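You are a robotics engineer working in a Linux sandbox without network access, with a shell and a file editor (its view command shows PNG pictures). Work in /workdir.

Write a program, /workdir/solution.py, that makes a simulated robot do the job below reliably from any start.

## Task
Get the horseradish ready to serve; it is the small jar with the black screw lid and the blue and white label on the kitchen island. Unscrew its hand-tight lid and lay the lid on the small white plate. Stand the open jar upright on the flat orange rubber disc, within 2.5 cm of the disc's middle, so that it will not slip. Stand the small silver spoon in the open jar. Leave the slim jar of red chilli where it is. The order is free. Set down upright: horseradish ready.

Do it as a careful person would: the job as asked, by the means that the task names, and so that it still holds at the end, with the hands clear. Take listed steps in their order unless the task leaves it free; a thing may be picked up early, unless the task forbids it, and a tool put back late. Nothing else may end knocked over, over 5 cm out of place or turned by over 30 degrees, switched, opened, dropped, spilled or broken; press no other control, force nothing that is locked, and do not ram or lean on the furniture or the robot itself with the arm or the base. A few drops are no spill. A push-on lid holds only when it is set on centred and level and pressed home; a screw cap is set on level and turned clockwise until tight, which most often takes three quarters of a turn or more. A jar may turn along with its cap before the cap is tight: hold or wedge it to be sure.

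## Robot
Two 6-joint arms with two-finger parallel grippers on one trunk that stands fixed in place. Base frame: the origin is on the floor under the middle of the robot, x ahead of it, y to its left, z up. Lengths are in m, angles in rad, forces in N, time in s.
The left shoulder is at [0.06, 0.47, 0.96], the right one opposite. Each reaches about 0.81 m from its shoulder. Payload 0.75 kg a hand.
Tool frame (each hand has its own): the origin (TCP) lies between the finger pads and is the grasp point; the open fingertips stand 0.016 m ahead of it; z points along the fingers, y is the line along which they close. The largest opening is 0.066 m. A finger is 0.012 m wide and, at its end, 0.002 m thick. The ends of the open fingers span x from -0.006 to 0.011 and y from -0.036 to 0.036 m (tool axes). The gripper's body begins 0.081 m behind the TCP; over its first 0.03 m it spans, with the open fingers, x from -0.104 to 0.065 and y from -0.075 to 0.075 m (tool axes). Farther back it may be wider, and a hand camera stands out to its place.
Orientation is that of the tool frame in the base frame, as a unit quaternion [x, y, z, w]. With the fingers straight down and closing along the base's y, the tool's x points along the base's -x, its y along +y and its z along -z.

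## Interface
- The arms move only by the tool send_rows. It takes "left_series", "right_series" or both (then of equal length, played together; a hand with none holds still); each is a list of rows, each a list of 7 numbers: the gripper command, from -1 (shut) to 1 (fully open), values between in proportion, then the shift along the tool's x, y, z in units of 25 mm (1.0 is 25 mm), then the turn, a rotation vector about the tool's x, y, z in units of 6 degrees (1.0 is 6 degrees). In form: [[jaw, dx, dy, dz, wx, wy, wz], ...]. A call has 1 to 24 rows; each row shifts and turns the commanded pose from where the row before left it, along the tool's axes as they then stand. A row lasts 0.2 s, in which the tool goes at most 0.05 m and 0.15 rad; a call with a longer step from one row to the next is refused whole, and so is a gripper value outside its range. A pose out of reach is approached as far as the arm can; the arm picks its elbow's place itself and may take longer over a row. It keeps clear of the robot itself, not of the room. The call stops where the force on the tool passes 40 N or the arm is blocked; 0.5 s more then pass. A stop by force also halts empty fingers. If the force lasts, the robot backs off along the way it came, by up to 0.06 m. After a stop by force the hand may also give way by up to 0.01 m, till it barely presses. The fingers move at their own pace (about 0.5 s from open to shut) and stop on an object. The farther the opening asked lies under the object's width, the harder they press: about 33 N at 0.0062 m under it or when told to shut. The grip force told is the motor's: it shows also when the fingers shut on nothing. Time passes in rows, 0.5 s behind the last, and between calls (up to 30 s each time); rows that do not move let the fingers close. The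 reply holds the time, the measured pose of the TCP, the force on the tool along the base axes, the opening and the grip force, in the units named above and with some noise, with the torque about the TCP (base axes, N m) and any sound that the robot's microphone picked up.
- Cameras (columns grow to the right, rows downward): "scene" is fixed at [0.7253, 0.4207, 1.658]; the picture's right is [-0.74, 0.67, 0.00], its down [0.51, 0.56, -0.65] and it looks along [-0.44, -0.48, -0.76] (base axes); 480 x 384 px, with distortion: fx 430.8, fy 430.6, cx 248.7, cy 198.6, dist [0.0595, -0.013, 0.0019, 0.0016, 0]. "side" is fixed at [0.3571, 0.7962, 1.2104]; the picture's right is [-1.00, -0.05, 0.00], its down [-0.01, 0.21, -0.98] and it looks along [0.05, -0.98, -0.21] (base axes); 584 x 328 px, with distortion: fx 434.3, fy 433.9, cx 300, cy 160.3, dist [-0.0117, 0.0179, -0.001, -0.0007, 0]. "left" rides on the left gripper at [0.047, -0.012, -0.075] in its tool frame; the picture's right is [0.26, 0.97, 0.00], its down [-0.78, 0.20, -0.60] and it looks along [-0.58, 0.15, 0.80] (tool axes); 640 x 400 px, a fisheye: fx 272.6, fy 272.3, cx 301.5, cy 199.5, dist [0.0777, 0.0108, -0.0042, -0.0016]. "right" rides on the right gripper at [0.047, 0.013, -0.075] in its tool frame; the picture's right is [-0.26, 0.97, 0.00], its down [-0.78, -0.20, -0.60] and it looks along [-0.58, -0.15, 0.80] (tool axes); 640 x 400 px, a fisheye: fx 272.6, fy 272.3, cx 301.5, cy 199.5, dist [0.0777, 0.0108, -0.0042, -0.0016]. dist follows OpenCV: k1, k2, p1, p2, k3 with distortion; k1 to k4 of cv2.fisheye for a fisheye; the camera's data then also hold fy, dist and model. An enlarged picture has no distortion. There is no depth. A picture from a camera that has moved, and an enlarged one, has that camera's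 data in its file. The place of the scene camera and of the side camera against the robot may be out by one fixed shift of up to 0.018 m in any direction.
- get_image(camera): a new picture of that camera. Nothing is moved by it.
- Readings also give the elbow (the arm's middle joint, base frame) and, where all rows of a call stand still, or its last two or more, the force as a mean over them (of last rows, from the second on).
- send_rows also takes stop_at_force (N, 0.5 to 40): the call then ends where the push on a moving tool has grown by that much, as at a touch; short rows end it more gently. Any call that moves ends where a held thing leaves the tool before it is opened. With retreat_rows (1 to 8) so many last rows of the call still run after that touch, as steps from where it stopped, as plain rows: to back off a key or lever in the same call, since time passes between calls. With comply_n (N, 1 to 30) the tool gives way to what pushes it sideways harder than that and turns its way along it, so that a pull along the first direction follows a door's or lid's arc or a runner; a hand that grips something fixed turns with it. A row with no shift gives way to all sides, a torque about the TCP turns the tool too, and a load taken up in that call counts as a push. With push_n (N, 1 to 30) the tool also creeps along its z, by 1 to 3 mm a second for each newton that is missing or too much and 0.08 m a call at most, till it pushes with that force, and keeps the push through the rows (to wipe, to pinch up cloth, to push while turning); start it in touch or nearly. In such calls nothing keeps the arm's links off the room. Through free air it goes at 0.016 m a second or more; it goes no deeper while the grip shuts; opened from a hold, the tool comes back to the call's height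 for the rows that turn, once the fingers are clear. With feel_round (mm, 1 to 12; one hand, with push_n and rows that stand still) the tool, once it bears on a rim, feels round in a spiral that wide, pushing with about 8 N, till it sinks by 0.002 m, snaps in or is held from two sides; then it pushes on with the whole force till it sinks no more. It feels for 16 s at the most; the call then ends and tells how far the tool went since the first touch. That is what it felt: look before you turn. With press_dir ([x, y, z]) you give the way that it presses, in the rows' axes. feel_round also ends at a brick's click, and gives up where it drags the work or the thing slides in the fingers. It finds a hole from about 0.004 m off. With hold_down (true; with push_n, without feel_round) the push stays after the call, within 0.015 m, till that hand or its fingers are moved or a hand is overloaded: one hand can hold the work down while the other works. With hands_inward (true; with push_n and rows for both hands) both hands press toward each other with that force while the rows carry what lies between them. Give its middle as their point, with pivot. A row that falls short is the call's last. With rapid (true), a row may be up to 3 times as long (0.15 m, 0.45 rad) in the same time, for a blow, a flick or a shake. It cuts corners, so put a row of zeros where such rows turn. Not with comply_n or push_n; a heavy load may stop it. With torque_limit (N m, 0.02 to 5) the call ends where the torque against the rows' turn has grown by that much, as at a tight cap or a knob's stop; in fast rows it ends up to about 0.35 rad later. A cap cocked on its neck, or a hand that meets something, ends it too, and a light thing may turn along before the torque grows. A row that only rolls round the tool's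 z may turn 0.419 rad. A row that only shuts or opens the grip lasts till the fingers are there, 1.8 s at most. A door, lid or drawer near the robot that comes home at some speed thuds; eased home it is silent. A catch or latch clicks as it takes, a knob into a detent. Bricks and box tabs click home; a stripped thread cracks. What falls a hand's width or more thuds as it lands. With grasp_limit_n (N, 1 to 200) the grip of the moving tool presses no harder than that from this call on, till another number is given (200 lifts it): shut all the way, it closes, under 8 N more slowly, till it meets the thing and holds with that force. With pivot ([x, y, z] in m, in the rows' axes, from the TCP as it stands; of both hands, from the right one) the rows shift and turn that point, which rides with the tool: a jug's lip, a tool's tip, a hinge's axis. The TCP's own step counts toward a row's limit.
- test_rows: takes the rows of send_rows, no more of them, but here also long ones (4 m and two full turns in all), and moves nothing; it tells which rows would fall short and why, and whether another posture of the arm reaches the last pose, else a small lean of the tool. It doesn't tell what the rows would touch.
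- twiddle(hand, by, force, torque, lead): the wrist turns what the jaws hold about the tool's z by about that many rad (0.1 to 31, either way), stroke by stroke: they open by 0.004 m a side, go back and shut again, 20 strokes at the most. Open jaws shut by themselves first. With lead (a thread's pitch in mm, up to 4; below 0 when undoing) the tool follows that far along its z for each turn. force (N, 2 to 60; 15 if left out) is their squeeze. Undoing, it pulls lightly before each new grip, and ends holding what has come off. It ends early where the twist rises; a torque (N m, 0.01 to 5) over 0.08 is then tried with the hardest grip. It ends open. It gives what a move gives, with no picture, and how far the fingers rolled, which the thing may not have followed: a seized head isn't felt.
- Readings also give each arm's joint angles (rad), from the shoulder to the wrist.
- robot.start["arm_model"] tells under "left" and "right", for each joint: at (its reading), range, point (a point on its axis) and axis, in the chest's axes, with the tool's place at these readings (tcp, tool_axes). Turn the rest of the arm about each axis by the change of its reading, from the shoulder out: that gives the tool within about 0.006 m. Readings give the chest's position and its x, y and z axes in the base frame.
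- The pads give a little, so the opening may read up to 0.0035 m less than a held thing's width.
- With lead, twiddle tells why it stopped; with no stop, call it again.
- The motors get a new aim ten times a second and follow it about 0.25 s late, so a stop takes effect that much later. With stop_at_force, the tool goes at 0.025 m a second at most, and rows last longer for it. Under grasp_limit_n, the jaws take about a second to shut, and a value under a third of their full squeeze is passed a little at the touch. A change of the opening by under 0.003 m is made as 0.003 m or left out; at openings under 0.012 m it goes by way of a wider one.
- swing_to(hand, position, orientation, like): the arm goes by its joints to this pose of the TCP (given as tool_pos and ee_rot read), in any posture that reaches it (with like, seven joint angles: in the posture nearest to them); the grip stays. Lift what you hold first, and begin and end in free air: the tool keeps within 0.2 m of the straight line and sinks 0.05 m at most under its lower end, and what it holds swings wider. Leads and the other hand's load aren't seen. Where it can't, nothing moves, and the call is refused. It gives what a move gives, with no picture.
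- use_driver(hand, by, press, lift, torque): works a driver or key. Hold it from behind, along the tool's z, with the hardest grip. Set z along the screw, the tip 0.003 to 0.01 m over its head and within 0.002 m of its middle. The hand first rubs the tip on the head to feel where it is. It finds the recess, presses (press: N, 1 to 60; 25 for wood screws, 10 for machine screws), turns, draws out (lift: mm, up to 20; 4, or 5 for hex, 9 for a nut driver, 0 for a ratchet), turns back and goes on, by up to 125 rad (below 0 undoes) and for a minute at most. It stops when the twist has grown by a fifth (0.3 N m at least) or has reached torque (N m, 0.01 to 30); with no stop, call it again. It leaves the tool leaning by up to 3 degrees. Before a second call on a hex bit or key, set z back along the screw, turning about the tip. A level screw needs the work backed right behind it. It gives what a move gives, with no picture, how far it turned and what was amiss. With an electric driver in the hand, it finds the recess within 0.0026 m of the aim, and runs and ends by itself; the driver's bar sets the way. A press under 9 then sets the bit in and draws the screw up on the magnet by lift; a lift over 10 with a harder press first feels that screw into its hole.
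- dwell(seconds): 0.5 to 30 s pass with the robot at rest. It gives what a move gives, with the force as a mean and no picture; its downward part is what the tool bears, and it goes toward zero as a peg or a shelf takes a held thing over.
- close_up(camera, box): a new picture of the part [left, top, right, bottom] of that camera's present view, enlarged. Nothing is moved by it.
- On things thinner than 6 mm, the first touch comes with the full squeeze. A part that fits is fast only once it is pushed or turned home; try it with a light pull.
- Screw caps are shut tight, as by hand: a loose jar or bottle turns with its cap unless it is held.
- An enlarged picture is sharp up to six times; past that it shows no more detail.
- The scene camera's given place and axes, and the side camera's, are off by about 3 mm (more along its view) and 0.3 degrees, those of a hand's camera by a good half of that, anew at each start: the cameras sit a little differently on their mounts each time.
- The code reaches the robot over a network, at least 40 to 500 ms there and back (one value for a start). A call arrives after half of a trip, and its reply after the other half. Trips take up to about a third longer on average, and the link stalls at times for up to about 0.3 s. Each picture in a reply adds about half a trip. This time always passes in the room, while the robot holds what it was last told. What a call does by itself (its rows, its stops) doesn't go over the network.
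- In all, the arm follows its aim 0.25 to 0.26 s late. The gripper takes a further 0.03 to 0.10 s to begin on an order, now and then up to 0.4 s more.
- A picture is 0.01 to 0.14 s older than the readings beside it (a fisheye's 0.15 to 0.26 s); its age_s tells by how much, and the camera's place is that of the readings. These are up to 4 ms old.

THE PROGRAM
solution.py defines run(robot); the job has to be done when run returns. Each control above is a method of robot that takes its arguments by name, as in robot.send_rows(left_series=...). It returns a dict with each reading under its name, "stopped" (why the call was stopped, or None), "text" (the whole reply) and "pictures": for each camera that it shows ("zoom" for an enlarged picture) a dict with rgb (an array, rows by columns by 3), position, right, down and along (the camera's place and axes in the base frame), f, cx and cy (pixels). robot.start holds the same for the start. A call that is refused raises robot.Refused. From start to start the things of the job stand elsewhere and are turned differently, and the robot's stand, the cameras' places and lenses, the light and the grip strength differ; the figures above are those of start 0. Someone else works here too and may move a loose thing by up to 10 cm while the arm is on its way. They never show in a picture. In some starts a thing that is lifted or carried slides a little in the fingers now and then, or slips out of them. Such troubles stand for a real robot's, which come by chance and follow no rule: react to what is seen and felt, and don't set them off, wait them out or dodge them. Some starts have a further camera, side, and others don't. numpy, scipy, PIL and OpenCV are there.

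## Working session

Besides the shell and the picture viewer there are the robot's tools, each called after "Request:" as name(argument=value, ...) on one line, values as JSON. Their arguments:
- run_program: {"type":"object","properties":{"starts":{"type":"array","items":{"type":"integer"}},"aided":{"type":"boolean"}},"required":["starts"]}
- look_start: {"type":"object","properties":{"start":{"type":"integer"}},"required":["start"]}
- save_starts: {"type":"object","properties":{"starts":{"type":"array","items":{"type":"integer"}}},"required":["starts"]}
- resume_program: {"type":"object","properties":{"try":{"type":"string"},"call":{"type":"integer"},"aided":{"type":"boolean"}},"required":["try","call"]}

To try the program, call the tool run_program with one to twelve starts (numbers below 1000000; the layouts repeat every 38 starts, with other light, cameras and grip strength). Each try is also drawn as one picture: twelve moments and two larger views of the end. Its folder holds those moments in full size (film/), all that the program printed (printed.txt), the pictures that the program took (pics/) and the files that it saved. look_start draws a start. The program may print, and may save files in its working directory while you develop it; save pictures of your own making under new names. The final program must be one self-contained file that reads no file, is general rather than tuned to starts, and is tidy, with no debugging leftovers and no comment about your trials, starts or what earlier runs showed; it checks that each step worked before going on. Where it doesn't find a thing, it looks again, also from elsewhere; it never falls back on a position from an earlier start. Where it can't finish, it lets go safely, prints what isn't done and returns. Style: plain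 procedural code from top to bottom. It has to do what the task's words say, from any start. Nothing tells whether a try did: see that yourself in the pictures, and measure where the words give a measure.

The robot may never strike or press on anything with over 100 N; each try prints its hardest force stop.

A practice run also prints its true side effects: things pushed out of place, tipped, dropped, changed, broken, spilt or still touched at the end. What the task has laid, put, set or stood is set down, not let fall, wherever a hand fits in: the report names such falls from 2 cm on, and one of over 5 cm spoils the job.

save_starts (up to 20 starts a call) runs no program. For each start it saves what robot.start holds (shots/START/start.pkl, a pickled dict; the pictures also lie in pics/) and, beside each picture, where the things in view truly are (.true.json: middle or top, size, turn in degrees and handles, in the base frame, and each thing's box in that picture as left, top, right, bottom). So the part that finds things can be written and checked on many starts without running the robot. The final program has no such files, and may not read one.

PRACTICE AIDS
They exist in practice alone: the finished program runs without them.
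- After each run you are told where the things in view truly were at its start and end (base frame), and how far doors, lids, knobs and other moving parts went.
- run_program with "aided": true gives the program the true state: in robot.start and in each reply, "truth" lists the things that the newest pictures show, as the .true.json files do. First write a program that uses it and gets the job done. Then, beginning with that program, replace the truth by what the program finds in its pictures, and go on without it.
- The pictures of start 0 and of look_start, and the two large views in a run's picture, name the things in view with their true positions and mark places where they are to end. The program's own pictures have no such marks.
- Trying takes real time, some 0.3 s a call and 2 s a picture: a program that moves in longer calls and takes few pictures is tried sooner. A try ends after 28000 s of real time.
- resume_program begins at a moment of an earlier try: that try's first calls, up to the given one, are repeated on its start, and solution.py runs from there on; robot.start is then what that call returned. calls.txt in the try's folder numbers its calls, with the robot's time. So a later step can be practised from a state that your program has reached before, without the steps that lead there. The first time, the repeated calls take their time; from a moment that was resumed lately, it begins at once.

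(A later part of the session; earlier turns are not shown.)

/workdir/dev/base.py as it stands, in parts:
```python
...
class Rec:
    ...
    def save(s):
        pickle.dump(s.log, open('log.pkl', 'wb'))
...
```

View /workdir/dev/ends_016.png

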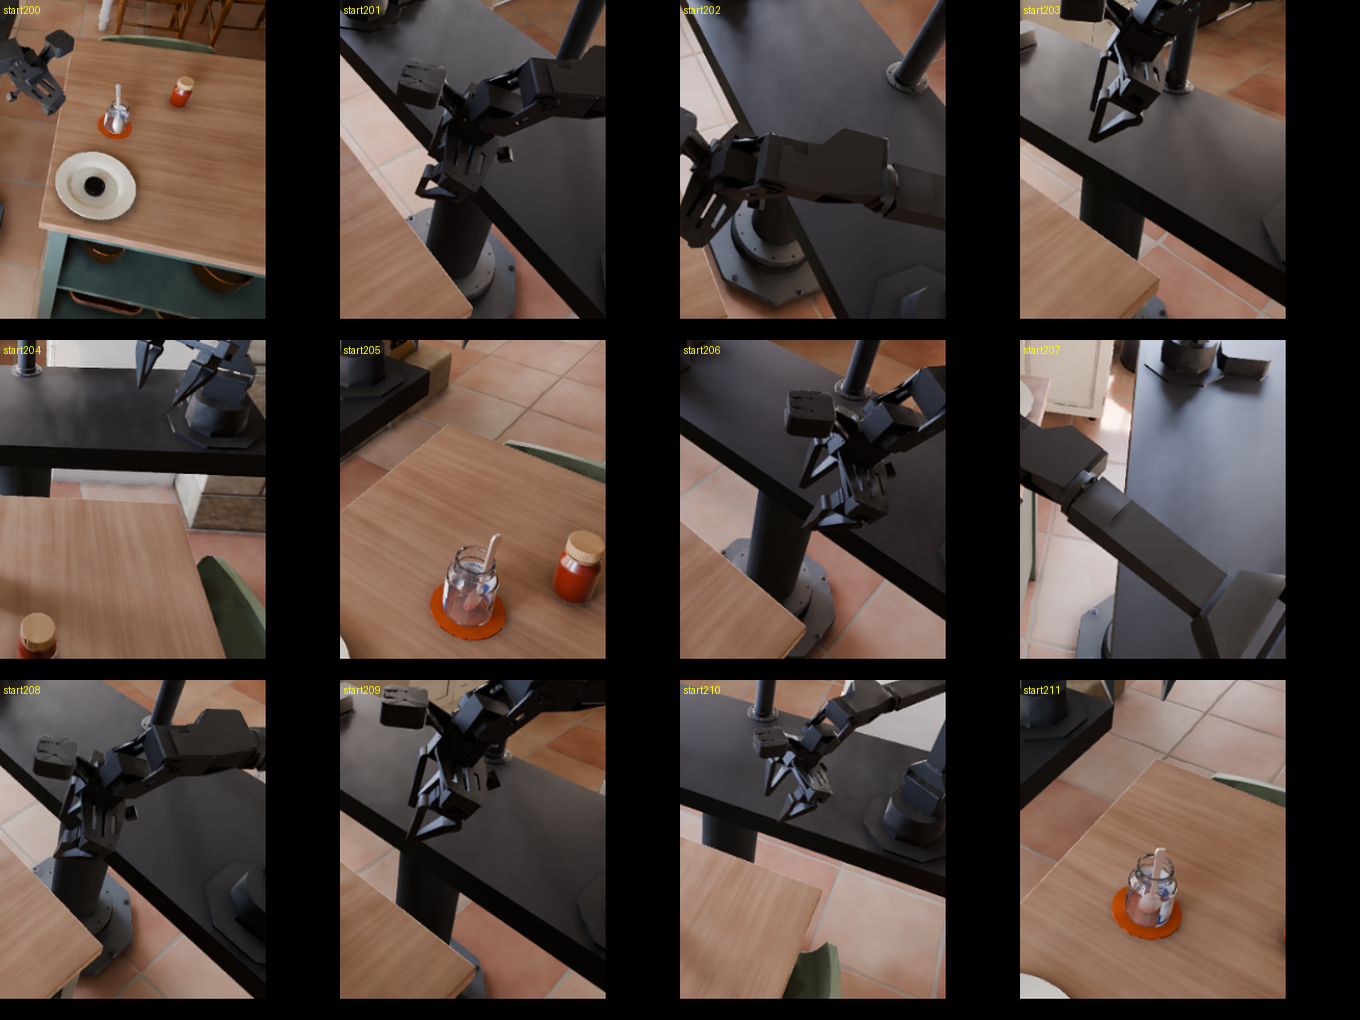

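```bash
cd /workdir; cat > dev/ends.py <<'E'
import sys,glob
from PIL import Image,ImageDraw
ds=sorted(glob.glob('runs/%s_*'%sys.argv[1])); W=Image.new('RGB',(4*400,((len(ds)+3)//4)*320))
for i,d in enumerate(ds):
    im=Image.open(sorted(glob.glob(d+'/film/*'))[-1]).convert('RGB')
    c=im.crop((70,0,570,400)).resize((400,320),Image.LANCZOS); ImageDraw.Draw(c).text((4,4),d[-8:],fill='yellow'); W.paste(c,(i%4*400,i//4*320))
W.save('dev/ends_%s.png'%sys.argv[1])
E
python3 dev/ends.py 016
```

```text
(no output)
```

View /workdir/dev/ends_016.png

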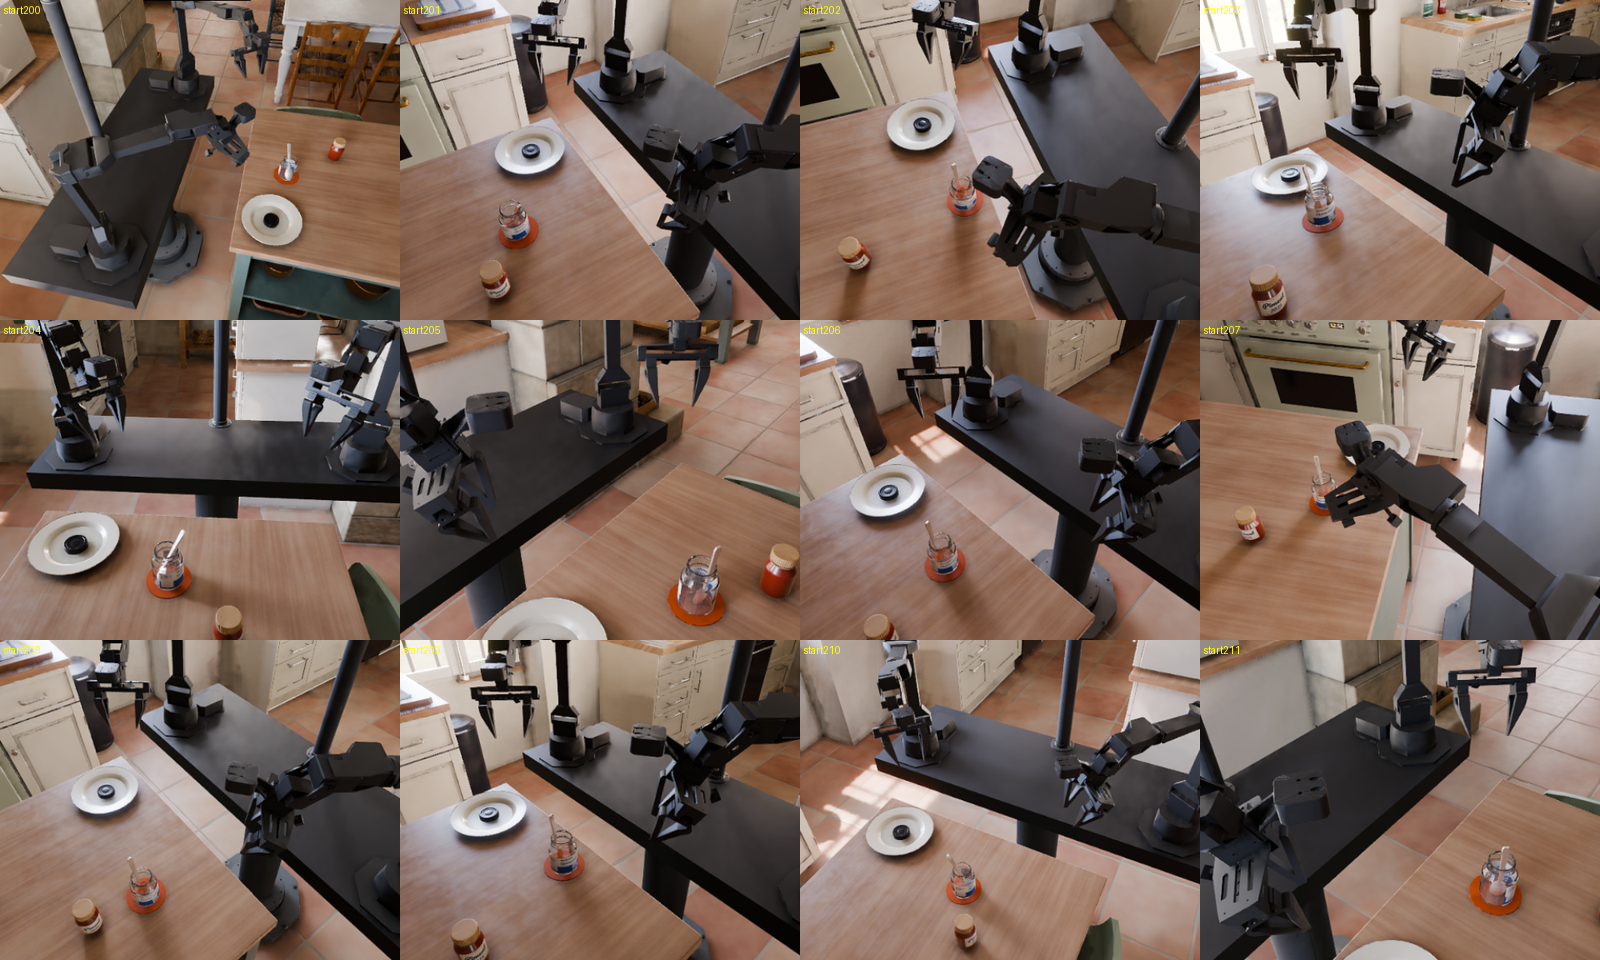

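Request:
run_program(starts=[212,213,214,215,216,217,218,219,220,221,222,223], aided=false)

```text
start 212: the program ran to its end; ended at 299 s after 132 calls; force stops 0; side effects: none; picture: runs/017_start212/film.png
truly, at the start (base frame, m): horseradish jar middle [0.42, -0.1, 0.943], turned 180.0 degrees; rubber jar ring middle [0.527, 0.053, 0.901], turned -17.0 degrees; coffee spoon middle [0.47, 0.19, 0.903], turned -90.0 degrees; mustard jar top [0.42, -0.1, 0.904], turned 180.0 degrees; lid middle [0.42, -0.1, 0.983], turned 180.0 degrees; small plate middle [0.49, -0.24, 0.911], turned 180.0 degrees
truly, at the end (base frame, m): horseradish jar middle [0.531, 0.057, 0.946], turned 180.0 degrees; rubber jar ring middle [0.527, 0.053, 0.901], turned -17.0 degrees; coffee spoon middle [0.532, 0.052, 0.967], turned 102.0 degrees; mustard jar top [0.531, 0.057, 0.907], turned 180.0 degrees; lid middle [0.492, -0.236, 0.911], turned 119.0 degrees; small plate middle [0.49, -0.24, 0.911], turned 180.0 degrees; herb jar middle [0.7, 0.1, 0.942], turned 180.0 degrees
truly, parts that move: right stool seat slides from 0 (shut) to 140 (open) mm: 135 at the start, 135 to 135 on the way, 135 at the end

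start 213: the program ran to its end; ended at 303 s after 131 calls; force stops 0; side effects: none; picture: runs/017_start213/film.png
truly, at the start (base frame, m): horseradish jar middle [0.42, -0.05, 0.943], turned -180.0 degrees; rubber jar ring middle [0.425, 0.081, 0.901], turned -13.0 degrees; coffee spoon middle [0.47, 0.24, 0.903], turned -90.0 degrees; mustard jar top [0.42, -0.05, 0.904], turned -180.0 degrees; lid middle [0.42, -0.05, 0.983], turned 180.0 degrees; small plate middle [0.49, -0.19, 0.911], turned -180.0 degrees
truly, at the end (base frame, m): horseradish jar middle [0.429, 0.08, 0.946], turned -154.0 degrees; rubber jar ring middle [0.425, 0.081, 0.901], turned -13.0 degrees; coffee spoon middle [0.436, 0.069, 0.973], turned 108.0 degrees; mustard jar top [0.429, 0.08, 0.907], turned -154.0 degrees; lid middle [0.494, -0.187, 0.911], turned 120.0 degrees; small plate middle [0.492, -0.188, 0.911], turned -180.0 degrees; herb jar middle [0.7, 0.15, 0.942], turned -180.0 degrees
truly, parts that move: right stool seat slides from 0 (shut) to 140 (open) mm: 135 at the start, 135 to 135 on the way, 135 at the end

start 214: the program ran to its end; ended at 341 s after 154 calls; force stops 0; side effects: none; picture: runs/017_start214/film.png
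truly, at the start (base frame, m): horseradish jar middle [0.47, -0.1, 0.943], turned 180.0 degrees; rubber jar ring middle [0.493, 0.059, 0.901], turned 4.0 degrees; coffee spoon middle [0.52, 0.19, 0.903], turned -90.0 degrees; mustard jar top [0.47, -0.1, 0.904], turned 180.0 degrees; lid middle [0.47, -0.1, 0.983], turned 180.0 degrees
truly, at the end (base frame, m): horseradish jar middle [0.493, 0.056, 0.946], turned -172.0 degrees; rubber jar ring middle [0.493, 0.059, 0.901], turned 4.0 degrees; coffee spoon middle [0.5, 0.044, 0.974], turned 133.0 degrees; mustard jar top [0.493, 0.056, 0.907], turned -172.0 degrees; lid middle [0.54, -0.244, 0.911], turned 113.0 degrees; small plate middle [0.54, -0.24, 0.911], turned 180.0 degrees; herb jar middle [0.75, 0.1, 0.942], turned 180.0 degrees
truly, parts that move: right stool seat slides from 0 (shut) to 140 (open) mm: 135 at the start, 135 to 135 on the way, 135 at the end

start 215: the program ran to its end; ended at 357 s after 148 calls; force stops 0; side effects: none; picture: runs/017_start215/film.png
truly, at the start (base frame, m): horseradish jar middle [0.42, -0.1, 0.943], turned 180.0 degrees; rubber jar ring middle [0.554, -0.056, 0.901], turned 37.0 degrees; coffee spoon middle [0.47, 0.19, 0.903], turned -90.0 degrees; mustard jar top [0.42, -0.1, 0.904], turned 180.0 degrees; lid middle [0.42, -0.1, 0.983], turned 180.0 degrees; small plate middle [0.49, -0.24, 0.911], turned 180.0 degrees
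truly, at the end (base frame, m): horseradish jar middle [0.555, -0.057, 0.946], turned -164.0 degrees; rubber jar ring middle [0.554, -0.056, 0.901], turned 37.0 degrees; coffee spoon middle [0.562, -0.07, 0.974], turned 119.0 degrees; mustard jar top [0.555, -0.057, 0.907], turned -164.0 degrees; lid middle [0.494, -0.239, 0.911], turned 118.0 degrees; small plate middle [0.49, -0.24, 0.911], turned 180.0 degrees; herb jar middle [0.7, 0.1, 0.942], turned 180.0 degrees
truly, parts that move: right stool seat slides from 0 (shut) to 140 (open) mm: 135 at the start, 135 to 135 on the way, 135 at the end

start 216: the program ran to its end; ended at 327 s after 133 calls; force stops 0; side effects: none; picture: runs/017_start216/film.png
truly, at the start (base frame, m): horseradish jar middle [0.47, -0.15, 0.943], turned -180.0 degrees; rubber jar ring middle [0.615, 0.016, 0.901], turned 47.0 degrees; coffee spoon middle [0.52, 0.14, 0.903], turned -90.0 degrees; mustard jar top [0.47, -0.15, 0.904], turned -180.0 degrees; lid middle [0.47, -0.15, 0.983], turned 180.0 degrees; small plate middle [0.54, -0.29, 0.911], turned -180.0 degrees
truly, at the end (base frame, m): horseradish jar middle [0.615, 0.015, 0.946], turned 171.0 degrees; rubber jar ring middle [0.615, 0.016, 0.901], turned 47.0 degrees; coffee spoon middle [0.624, 0.003, 0.974], turned 139.0 degrees; mustard jar top [0.615, 0.015, 0.907], turned 171.0 degrees; lid middle [0.538, -0.288, 0.911], turned 104.0 degrees; small plate middle [0.535, -0.291, 0.911], turned 180.0 degrees; herb jar middle [0.75, 0.05, 0.942], turned -180.0 degrees
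truly, parts that move: right stool seat slides from 0 (shut) to 140 (open) mm: 135 at the start, 135 to 135 on the way, 135 at the end

start 217: the program ran to its end; ended at 370 s after 151 calls; force stops 0; side effects: none; picture: runs/017_start217/film.png
truly, at the start (base frame, m): horseradish jar middle [0.47, -0.1, 0.943], turned 180.0 degrees; rubber jar ring middle [0.616, -0.048, 0.901], turned -67.0 degrees; coffee spoon middle [0.52, 0.19, 0.903], turned -90.0 degrees; mustard jar top [0.47, -0.1, 0.904], turned 180.0 degrees; lid middle [0.47, -0.1, 0.983], turned 180.0 degrees; small plate middle [0.54, -0.24, 0.911], turned 180.0 degrees
truly, at the end (base frame, m): horseradish jar middle [0.618, -0.048, 0.946], turned -175.0 degrees; rubber jar ring middle [0.616, -0.048, 0.901], turned -67.0 degrees; coffee spoon middle [0.617, -0.044, 0.967], turned -59.0 degrees; mustard jar top [0.618, -0.048, 0.907], turned -175.0 degrees; lid middle [0.54, -0.238, 0.911], turned 119.0 degrees; small plate middle [0.541, -0.24, 0.911], turned 180.0 degrees; herb jar middle [0.75, 0.1, 0.942], turned 180.0 degrees
truly, parts that move: right stool seat slides from 0 (shut) to 140 (open) mm: 135 at the start, 135 to 135 on the way, 135 at the end

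start 218: the program ran to its end; ended at 341 s after 136 calls; force stops 0; side effects: none; picture: runs/017_start218/film.png
truly, at the start (base frame, m): horseradish jar middle [0.47, -0.05, 0.943], turned 180.0 degrees; rubber jar ring middle [0.614, 0.028, 0.901], turned -76.0 degrees; coffee spoon middle [0.52, 0.24, 0.903], turned -90.0 degrees; mustard jar top [0.47, -0.05, 0.904], turned 180.0 degrees; lid middle [0.47, -0.05, 0.983], turned 180.0 degrees; small plate middle [0.54, -0.19, 0.911], turned 180.0 degrees
truly, at the end (base frame, m): horseradish jar middle [0.615, 0.026, 0.946], turned -150.0 degrees; rubber jar ring middle [0.614, 0.028, 0.901], turned -76.0 degrees; coffee spoon middle [0.618, 0.023, 0.967], turned 142.0 degrees; mustard jar top [0.615, 0.026, 0.907], turned -150.0 degrees; lid middle [0.54, -0.186, 0.911], turned 119.0 degrees; small plate middle [0.539, -0.188, 0.911], turned 180.0 degrees; herb jar middle [0.75, 0.15, 0.942], turned 180.0 degrees
truly, parts that move: right stool seat slides from 0 (shut) to 140 (open) mm: 135 at the start, 135 to 135 on the way, 135 at the end

start 219: the program ran to its end; ended at 338 s after 133 calls; force stops 0; side effects: none; picture: runs/017_start219/film.png
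truly, at the start (base frame, m): horseradish jar middle [0.47, -0.15, 0.943], turned -180.0 degrees; rubber jar ring middle [0.591, -0.029, 0.901], turned -105.0 degrees; coffee spoon middle [0.52, 0.14, 0.903], turned -90.0 degrees; mustard jar top [0.47, -0.15, 0.904], turned -180.0 degrees; lid middle [0.47, -0.15, 0.983], turned 180.0 degrees; small plate middle [0.54, -0.29, 0.911], turned -180.0 degrees
truly, at the end (base frame, m): horseradish jar middle [0.591, -0.03, 0.946], turned -175.0 degrees; rubber jar ring middle [0.591, -0.029, 0.901], turned -105.0 degrees; coffee spoon middle [0.596, -0.044, 0.974], turned 106.0 degrees; mustard jar top [0.591, -0.03, 0.907], turned -175.0 degrees; lid middle [0.543, -0.29, 0.911], turned 114.0 degrees; small plate middle [0.54, -0.29, 0.911], turned 180.0 degrees; herb jar middle [0.75, 0.05, 0.942], turned -180.0 degrees
truly, parts that move: right stool seat slides from 0 (shut) to 140 (open) mm: 135 at the start, 135 to 135 on the way, 135 at the end

start 220: the program ran to its end; ended at 309 s after 134 calls; force stops 0; side effects: none; picture: runs/017_start220/film.png
truly, at the start (base frame, m): horseradish jar middle [0.42, -0.1, 0.943], turned 180.0 degrees; rubber jar ring middle [0.479, 0.01, 0.901], turned 174.0 degrees; coffee spoon middle [0.47, 0.19, 0.903], turned -90.0 degrees; mustard jar top [0.42, -0.1, 0.904], turned 180.0 degrees; lid middle [0.42, -0.1, 0.983], turned 180.0 degrees; small plate middle [0.49, -0.24, 0.911], turned 180.0 degrees
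truly, at the end (base frame, m): horseradish jar middle [0.481, 0.009, 0.946], turned -165.0 degrees; rubber jar ring middle [0.479, 0.01, 0.901], turned 174.0 degrees; coffee spoon middle [0.479, 0.005, 0.967], turned 85.0 degrees; mustard jar top [0.481, 0.009, 0.907], turned -165.0 degrees; lid middle [0.493, -0.236, 0.911], turned 120.0 degrees; small plate middle [0.491, -0.24, 0.911], turned -180.0 degrees; herb jar middle [0.7, 0.1, 0.942], turned 180.0 degrees
truly, parts that move: right stool seat slides from 0 (shut) to 140 (open) mm: 135 at the start, 135 to 135 on the way, 135 at the end

start 221: the program ran to its end; ended at 404 s after 173 calls; force stops 0; side effects: none; picture: runs/017_start221/film.png
truly, at the start (base frame, m): horseradish jar middle [0.42, -0.05, 0.943], turned 180.0 degrees; rubber jar ring middle [0.47, 0.075, 0.901], turned 21.0 degrees; coffee spoon middle [0.47, 0.24, 0.903], turned -90.0 degrees; mustard jar top [0.42, -0.05, 0.904], turned 180.0 degrees; lid middle [0.42, -0.05, 0.983], turned 180.0 degrees; small plate middle [0.49, -0.19, 0.911], turned 180.0 degrees
truly, at the end (base frame, m): horseradish jar middle [0.47, 0.076, 0.946], turned 177.0 degrees; rubber jar ring middle [0.47, 0.075, 0.901], turned 21.0 degrees; coffee spoon middle [0.48, 0.065, 0.974], turned 160.0 degrees; mustard jar top [0.47, 0.076, 0.907], turned 177.0 degrees; lid middle [0.489, -0.186, 0.911], turned 121.0 degrees; small plate middle [0.49, -0.19, 0.911], turned 180.0 degrees; herb jar middle [0.7, 0.15, 0.942], turned 180.0 degrees
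truly, parts that move: right stool seat slides from 0 (shut) to 140 (open) mm: 135 at the start, 135 to 135 on the way, 135 at the end

start 222: the program ran to its end; ended at 375 s after 143 calls; force stops 0; side effects: none; picture: runs/017_start222/film.png
truly, at the start (base frame, m): horseradish jar middle [0.42, -0.05, 0.943], turned 180.0 degrees; rubber jar ring middle [0.566, 0.144, 0.901], turned -130.0 degrees; coffee spoon middle [0.47, 0.24, 0.903], turned -90.0 degrees; mustard jar top [0.42, -0.05, 0.904], turned 180.0 degrees; lid middle [0.42, -0.05, 0.983], turned 180.0 degrees; small plate middle [0.49, -0.19, 0.911], turned 180.0 degrees
truly, at the end (base frame, m): horseradish jar middle [0.568, 0.147, 0.946], turned 175.0 degrees; rubber jar ring middle [0.566, 0.144, 0.901], turned -130.0 degrees; coffee spoon middle [0.572, 0.143, 0.966], turned 128.0 degrees; mustard jar top [0.568, 0.147, 0.907], turned 175.0 degrees; lid middle [0.491, -0.187, 0.911], turned 119.0 degrees; small plate middle [0.491, -0.189, 0.911], turned -180.0 degrees; herb jar middle [0.7, 0.15, 0.942], turned 180.0 degrees
truly, parts that move: right stool seat slides from 0 (shut) to 140 (open) mm: 135 at the start, 135 to 135 on the way, 135 at the end

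start 223: the program ran to its end; ended at 310 s after 131 calls; force stops 0; side effects: none; picture: runs/017_start223/film.png
truly, at the start (base frame, m): horseradish jar middle [0.42, -0.1, 0.943], turned 180.0 degrees; rubber jar ring middle [0.59, 0.051, 0.901], turned 21.0 degrees; coffee spoon middle [0.47, 0.19, 0.903], turned -90.0 degrees; mustard jar top [0.42, -0.1, 0.904], turned 180.0 degrees; lid middle [0.42, -0.1, 0.983], turned 180.0 degrees; small plate middle [0.49, -0.24, 0.911], turned 180.0 degrees
truly, at the end (base frame, m): horseradish jar middle [0.592, 0.052, 0.946], turned -170.0 degrees; rubber jar ring middle [0.59, 0.051, 0.901], turned 21.0 degrees; coffee spoon middle [0.597, 0.049, 0.967], turned 142.0 degrees; mustard jar top [0.592, 0.052, 0.907], turned -170.0 degrees; lid middle [0.491, -0.234, 0.911], turned 118.0 degrees; small plate middle [0.491, -0.239, 0.911], turned 180.0 degrees; herb jar middle [0.7, 0.1, 0.942], turned 180.0 degrees
truly, parts that move: right stool seat slides from 0 (shut) to 140 (open) mm: 135 at the start, 135 to 135 on the way, 135 at the end
```

Request:
run_program(starts=[224,225,226,227,228,229,230,231,232,233,234,235], aided=false)

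```text
start 224: the program ran to its end; ended at 381 s after 159 calls; force stops 0; side effects: none; picture: runs/018_start224/film.png
truly, at the start (base frame, m): horseradish jar middle [0.42, -0.05, 0.943], turned -180.0 degrees; rubber jar ring middle [0.557, 0.145, 0.901], turned -83.0 degrees; coffee spoon middle [0.47, 0.24, 0.903], turned -90.0 degrees; mustard jar top [0.42, -0.05, 0.904], turned -180.0 degrees; lid middle [0.42, -0.05, 0.983], turned 180.0 degrees; small plate middle [0.49, -0.19, 0.911], turned -180.0 degrees
truly, at the end (base frame, m): horseradish jar middle [0.559, 0.144, 0.946], turned -175.0 degrees; rubber jar ring middle [0.557, 0.145, 0.901], turned -83.0 degrees; coffee spoon middle [0.564, 0.131, 0.973], turned 127.0 degrees; mustard jar top [0.559, 0.144, 0.907], turned -175.0 degrees; lid middle [0.49, -0.184, 0.911], turned 118.0 degrees; small plate middle [0.491, -0.189, 0.911], turned -180.0 degrees; herb jar middle [0.7, 0.15, 0.942], turned -180.0 degrees
truly, parts that move: right stool seat slides from 0 (shut) to 140 (open) mm: 135 at the start, 135 to 135 on the way, 135 at the end

start 225: the program ran to its end; ended at 297 s after 130 calls; force stops 0; side effects: none; picture: runs/018_start225/film.png
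truly, at the start (base frame, m): horseradish jar middle [0.42, -0.1, 0.943], turned 180.0 degrees; rubber jar ring middle [0.584, 0.046, 0.901], turned -176.0 degrees; coffee spoon middle [0.47, 0.19, 0.903], turned -90.0 degrees; mustard jar top [0.42, -0.1, 0.904], turned 180.0 degrees; lid middle [0.42, -0.1, 0.983], turned 180.0 degrees; small plate middle [0.49, -0.24, 0.911], turned 180.0 degrees
truly, at the end (base frame, m): horseradish jar middle [0.588, 0.052, 0.946], turned -175.0 degrees; rubber jar ring middle [0.584, 0.046, 0.901], turned -176.0 degrees; coffee spoon middle [0.595, 0.04, 0.973], turned 116.0 degrees; mustard jar top [0.588, 0.052, 0.907], turned -175.0 degrees; lid middle [0.491, -0.234, 0.911], turned 118.0 degrees; small plate middle [0.49, -0.24, 0.911], turned 180.0 degrees; herb jar middle [0.7, 0.1, 0.942], turned 180.0 degrees
truly, parts that move: right stool seat slides from 0 (shut) to 140 (open) mm: 135 at the start, 135 to 135 on the way, 135 at the end

start 226: the program ran to its end; ended at 402 s after 172 calls; force stops 0; side effects: none; picture: runs/018_start226/film.png
truly, at the start (base frame, m): horseradish jar middle [0.52, -0.1, 0.943], turned 180.0 degrees; rubber jar ring middle [0.639, 0.046, 0.901], turned 107.0 degrees; coffee spoon middle [0.57, 0.19, 0.903], turned -90.0 degrees; mustard jar top [0.52, -0.1, 0.904], turned 180.0 degrees; lid middle [0.52, -0.1, 0.983], turned 180.0 degrees
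truly, at the end (base frame, m): horseradish jar middle [0.64, 0.046, 0.946], turned -165.0 degrees; rubber jar ring middle [0.639, 0.046, 0.901], turned 107.0 degrees; coffee spoon middle [0.647, 0.034, 0.973], turned 122.0 degrees; mustard jar top [0.64, 0.046, 0.907], turned -165.0 degrees; lid middle [0.591, -0.243, 0.911], turned 99.0 degrees; small plate middle [0.59, -0.24, 0.911], turned 180.0 degrees; herb jar middle [0.8, 0.1, 0.942], turned 180.0 degrees
truly, parts that move: right stool seat slides from 0 (shut) to 140 (open) mm: 135 at the start, 135 to 135 on the way, 135 at the end

start 227: the program ran to its end; ended at 321 s after 132 calls; force stops 0; side effects: none; picture: runs/018_start227/film.png
truly, at the start (base frame, m): horseradish jar middle [0.42, -0.1, 0.943], turned 180.0 degrees; rubber jar ring middle [0.582, 0.134, 0.901], turned 33.0 degrees; coffee spoon middle [0.47, 0.19, 0.903], turned -90.0 degrees; mustard jar top [0.42, -0.1, 0.904], turned 180.0 degrees; lid middle [0.42, -0.1, 0.983], turned 180.0 degrees; small plate middle [0.49, -0.24, 0.911], turned 180.0 degrees
truly, at the end (base frame, m): horseradish jar middle [0.587, 0.132, 0.946], turned -179.0 degrees; rubber jar ring middle [0.582, 0.134, 0.901], turned 33.0 degrees; coffee spoon middle [0.592, 0.119, 0.973], turned 121.0 degrees; mustard jar top [0.587, 0.132, 0.907], turned -179.0 degrees; lid middle [0.49, -0.24, 0.911], turned 118.0 degrees; small plate middle [0.491, -0.24, 0.911], turned -180.0 degrees; herb jar middle [0.7, 0.1, 0.942], turned 180.0 degrees
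truly, parts that move: right stool seat slides from 0 (shut) to 140 (open) mm: 135 at the start, 135 to 135 on the way, 135 at the end

start 228: the program ran to its end; ended at 297 s after 133 calls; force stops 0; side effects: none; picture: runs/018_start228/film.png
truly, at the start (base frame, m): horseradish jar middle [0.42, -0.1, 0.943], turned 180.0 degrees; rubber jar ring middle [0.572, -0.035, 0.901], turned -29.0 degrees; coffee spoon middle [0.47, 0.19, 0.903], turned -90.0 degrees; mustard jar top [0.42, -0.1, 0.904], turned 180.0 degrees; lid middle [0.42, -0.1, 0.983], turned 180.0 degrees; small plate middle [0.49, -0.24, 0.911], turned 180.0 degrees
truly, at the end (base frame, m): horseradish jar middle [0.573, -0.035, 0.946], turned -153.0 degrees; rubber jar ring middle [0.572, -0.035, 0.901], turned -29.0 degrees; coffee spoon middle [0.58, -0.047, 0.974], turned 114.0 degrees; mustard jar top [0.573, -0.035, 0.907], turned -153.0 degrees; lid middle [0.494, -0.236, 0.911], turned 117.0 degrees; small plate middle [0.491, -0.239, 0.911], turned 180.0 degrees; herb jar middle [0.7, 0.1, 0.942], turned 180.0 degrees
truly, parts that move: right stool seat slides from 0 (shut) to 140 (open) mm: 135 at the start, 135 to 135 on the way, 135 at the end

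start 229: the program ran to its end; ended at 365 s after 144 calls; force stops 0; side effects: none; picture: runs/018_start229/film.png
truly, at the start (base frame, m): horseradish jar middle [0.47, -0.15, 0.943], turned -180.0 degrees; rubber jar ring middle [0.577, -0.054, 0.901], turned -75.0 degrees; coffee spoon middle [0.52, 0.14, 0.903], turned -90.0 degrees; mustard jar top [0.47, -0.15, 0.904], turned -180.0 degrees; lid middle [0.47, -0.15, 0.983], turned 180.0 degrees
truly, at the end (base frame, m): horseradish jar middle [0.579, -0.053, 0.946], turned -175.0 degrees; rubber jar ring middle [0.577, -0.054, 0.901], turned -75.0 degrees; coffee spoon middle [0.586, -0.065, 0.974], turned 136.0 degrees; mustard jar top [0.579, -0.053, 0.907], turned -175.0 degrees; lid middle [0.537, -0.294, 0.911], turned 116.0 degrees; small plate middle [0.539, -0.29, 0.911], turned 180.0 degrees; herb jar middle [0.75, 0.05, 0.942], turned -180.0 degrees
truly, parts that move: right stool seat slides from 0 (shut) to 140 (open) mm: 135 at the start, 135 to 135 on the way, 135 at the end

start 230: the program ran to its end; ended at 323 s after 136 calls; force stops 0; side effects: none; picture: runs/018_start230/film.png
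truly, at the start (base frame, m): horseradish jar middle [0.42, -0.1, 0.943], turned 180.0 degrees; rubber jar ring middle [0.534, -0.039, 0.901], turned -111.0 degrees; coffee spoon middle [0.47, 0.19, 0.903], turned -90.0 degrees; mustard jar top [0.42, -0.1, 0.904], turned 180.0 degrees; lid middle [0.42, -0.1, 0.983], turned 180.0 degrees; small plate middle [0.49, -0.24, 0.911], turned 180.0 degrees
truly, at the end (base frame, m): horseradish jar middle [0.534, -0.039, 0.946], turned 179.0 degrees; rubber jar ring middle [0.534, -0.039, 0.901], turned -111.0 degrees; coffee spoon middle [0.538, -0.043, 0.967], turned 135.0 degrees; mustard jar top [0.534, -0.039, 0.907], turned 179.0 degrees; lid middle [0.491, -0.24, 0.911], turned 116.0 degrees; small plate middle [0.49, -0.24, 0.911], turned 180.0 degrees; herb jar middle [0.7, 0.1, 0.942], turned 180.0 degrees
truly, parts that move: right stool seat slides from 0 (shut) to 140 (open) mm: 135 at the start, 135 to 135 on the way, 135 at the end

start 231: the program ran to its end; ended at 285 s after 119 calls; force stops 0; side effects: none; picture: runs/018_start231/film.png
truly, at the start (base frame, m): horseradish jar middle [0.42, -0.1, 0.943], turned 180.0 degrees; rubber jar ring middle [0.563, -0.052, 0.901], turned 132.0 degrees; coffee spoon middle [0.47, 0.19, 0.903], turned -90.0 degrees; mustard jar top [0.42, -0.1, 0.904], turned 180.0 degrees; lid middle [0.42, -0.1, 0.983], turned 180.0 degrees; small plate middle [0.49, -0.24, 0.911], turned 180.0 degrees
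truly, at the end (base frame, m): horseradish jar middle [0.563, -0.053, 0.946], turned -159.0 degrees; rubber jar ring middle [0.563, -0.052, 0.901], turned 132.0 degrees; coffee spoon middle [0.572, -0.064, 0.974], turned 141.0 degrees; mustard jar top [0.563, -0.053, 0.907], turned -159.0 degrees; lid middle [0.493, -0.237, 0.911], turned 117.0 degrees; small plate middle [0.491, -0.24, 0.911], turned 180.0 degrees; herb jar middle [0.7, 0.1, 0.942], turned 180.0 degrees
truly, parts that move: right stool seat slides from 0 (shut) to 140 (open) mm: 135 at the start, 135 to 135 on the way, 135 at the end

start 232: the program ran to its end; ended at 315 s after 130 calls; force stops 0; side effects: none; picture: runs/018_start232/film.png
truly, at the start (base frame, m): horseradish jar middle [0.42, -0.1, 0.943], turned 180.0 degrees; rubber jar ring middle [0.599, 0.091, 0.901], turned -132.0 degrees; coffee spoon middle [0.47, 0.19, 0.903], turned -90.0 degrees; mustard jar top [0.42, -0.1, 0.904], turned 180.0 degrees; lid middle [0.42, -0.1, 0.983], turned 180.0 degrees; small plate middle [0.49, -0.24, 0.911], turned 180.0 degrees
truly, at the end (base frame, m): horseradish jar middle [0.601, 0.09, 0.946], turned -175.0 degrees; rubber jar ring middle [0.599, 0.091, 0.901], turned -132.0 degrees; coffee spoon middle [0.602, 0.085, 0.966], turned 113.0 degrees; mustard jar top [0.601, 0.09, 0.907], turned -175.0 degrees; lid middle [0.49, -0.236, 0.911], turned 118.0 degrees; small plate middle [0.491, -0.24, 0.911], turned 180.0 degrees; herb jar middle [0.7, 0.1, 0.942], turned 180.0 degrees
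truly, parts that move: right stool seat slides from 0 (shut) to 140 (open) mm: 135 at the start, 135 to 135 on the way, 135 at the end

start 233: the program ran to its end; ended at 401 s after 153 calls; force stops 0; side effects: none; picture: runs/018_start233/film.png
truly, at the start (base frame, m): horseradish jar middle [0.42, 0.0, 0.943], turned 180.0 degrees; rubber jar ring middle [0.574, 0.114, 0.901], turned -117.0 degrees; coffee spoon middle [0.47, 0.29, 0.903], turned -90.0 degrees; mustard jar top [0.42, 0.0, 0.904], turned 180.0 degrees; lid middle [0.42, 0.0, 0.983], turned 180.0 degrees; small plate middle [0.49, -0.14, 0.911], turned 180.0 degrees
truly, at the end (base frame, m): horseradish jar middle [0.576, 0.113, 0.946], turned -152.0 degrees; rubber jar ring middle [0.574, 0.114, 0.901], turned -117.0 degrees; coffee spoon middle [0.584, 0.101, 0.973], turned 119.0 degrees; mustard jar top [0.576, 0.113, 0.907], turned -152.0 degrees; lid middle [0.487, -0.137, 0.911], turned 121.0 degrees; small plate middle [0.492, -0.139, 0.911], turned -180.0 degrees; herb jar middle [0.7, 0.2, 0.942], turned 180.0 degrees
truly, parts that move: right stool seat slides from 0 (shut) to 140 (open) mm: 135 at the start, 135 to 135 on the way, 135 at the end

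start 234: the program ran to its end; ended at 349 s after 156 calls; force stops 0; side effects: none; picture: runs/018_start234/film.png
truly, at the start (base frame, m): horseradish jar middle [0.47, -0.1, 0.943], turned 180.0 degrees; rubber jar ring middle [0.484, 0.046, 0.901], turned 6.0 degrees; coffee spoon middle [0.52, 0.19, 0.903], turned -90.0 degrees; mustard jar top [0.47, -0.1, 0.904], turned 180.0 degrees; lid middle [0.47, -0.1, 0.983], turned 180.0 degrees; small plate middle [0.54, -0.24, 0.911], turned 180.0 degrees
truly, at the end (base frame, m): horseradish jar middle [0.483, 0.048, 0.946], turned -177.0 degrees; rubber jar ring middle [0.484, 0.046, 0.901], turned 6.0 degrees; coffee spoon middle [0.494, 0.039, 0.973], turned 168.0 degrees; mustard jar top [0.483, 0.048, 0.907], turned -177.0 degrees; lid middle [0.54, -0.236, 0.911], turned 118.0 degrees; small plate middle [0.54, -0.24, 0.911], turned 180.0 degrees; herb jar middle [0.75, 0.1, 0.942], turned 180.0 degrees
truly, parts that move: right stool seat slides from 0 (shut) to 140 (open) mm: 135 at the start, 135 to 135 on the way, 135 at the end

start 235: the program ran to its end; ended at 358 s after 134 calls; force stops 0; side effects: none; picture: runs/018_start235/film.png
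truly, at the start (base frame, m): horseradish jar middle [0.42, -0.1, 0.943], turned 180.0 degrees; rubber jar ring middle [0.432, 0.005, 0.901], turned -25.0 degrees; coffee spoon middle [0.47, 0.19, 0.903], turned -90.0 degrees; mustard jar top [0.42, -0.1, 0.904], turned 180.0 degrees; lid middle [0.42, -0.1, 0.983], turned 180.0 degrees; small plate middle [0.49, -0.24, 0.911], turned 180.0 degrees
truly, at the end (base frame, m): horseradish jar middle [0.432, 0.004, 0.946], turned -179.0 degrees; rubber jar ring middle [0.432, 0.005, 0.901], turned -25.0 degrees; coffee spoon middle [0.437, -0.009, 0.974], turned 94.0 degrees; mustard jar top [0.432, 0.004, 0.907], turned -179.0 degrees; lid middle [0.488, -0.236, 0.911], turned 116.0 degrees; small plate middle [0.49, -0.24, 0.911], turned 180.0 degrees; herb jar middle [0.7, 0.1, 0.942], turned 180.0 degrees
truly, parts that move: right stool seat slides from 0 (shut) to 140 (open) mm: 135 at the start, 135 to 135 on the way, 135 at the end
```

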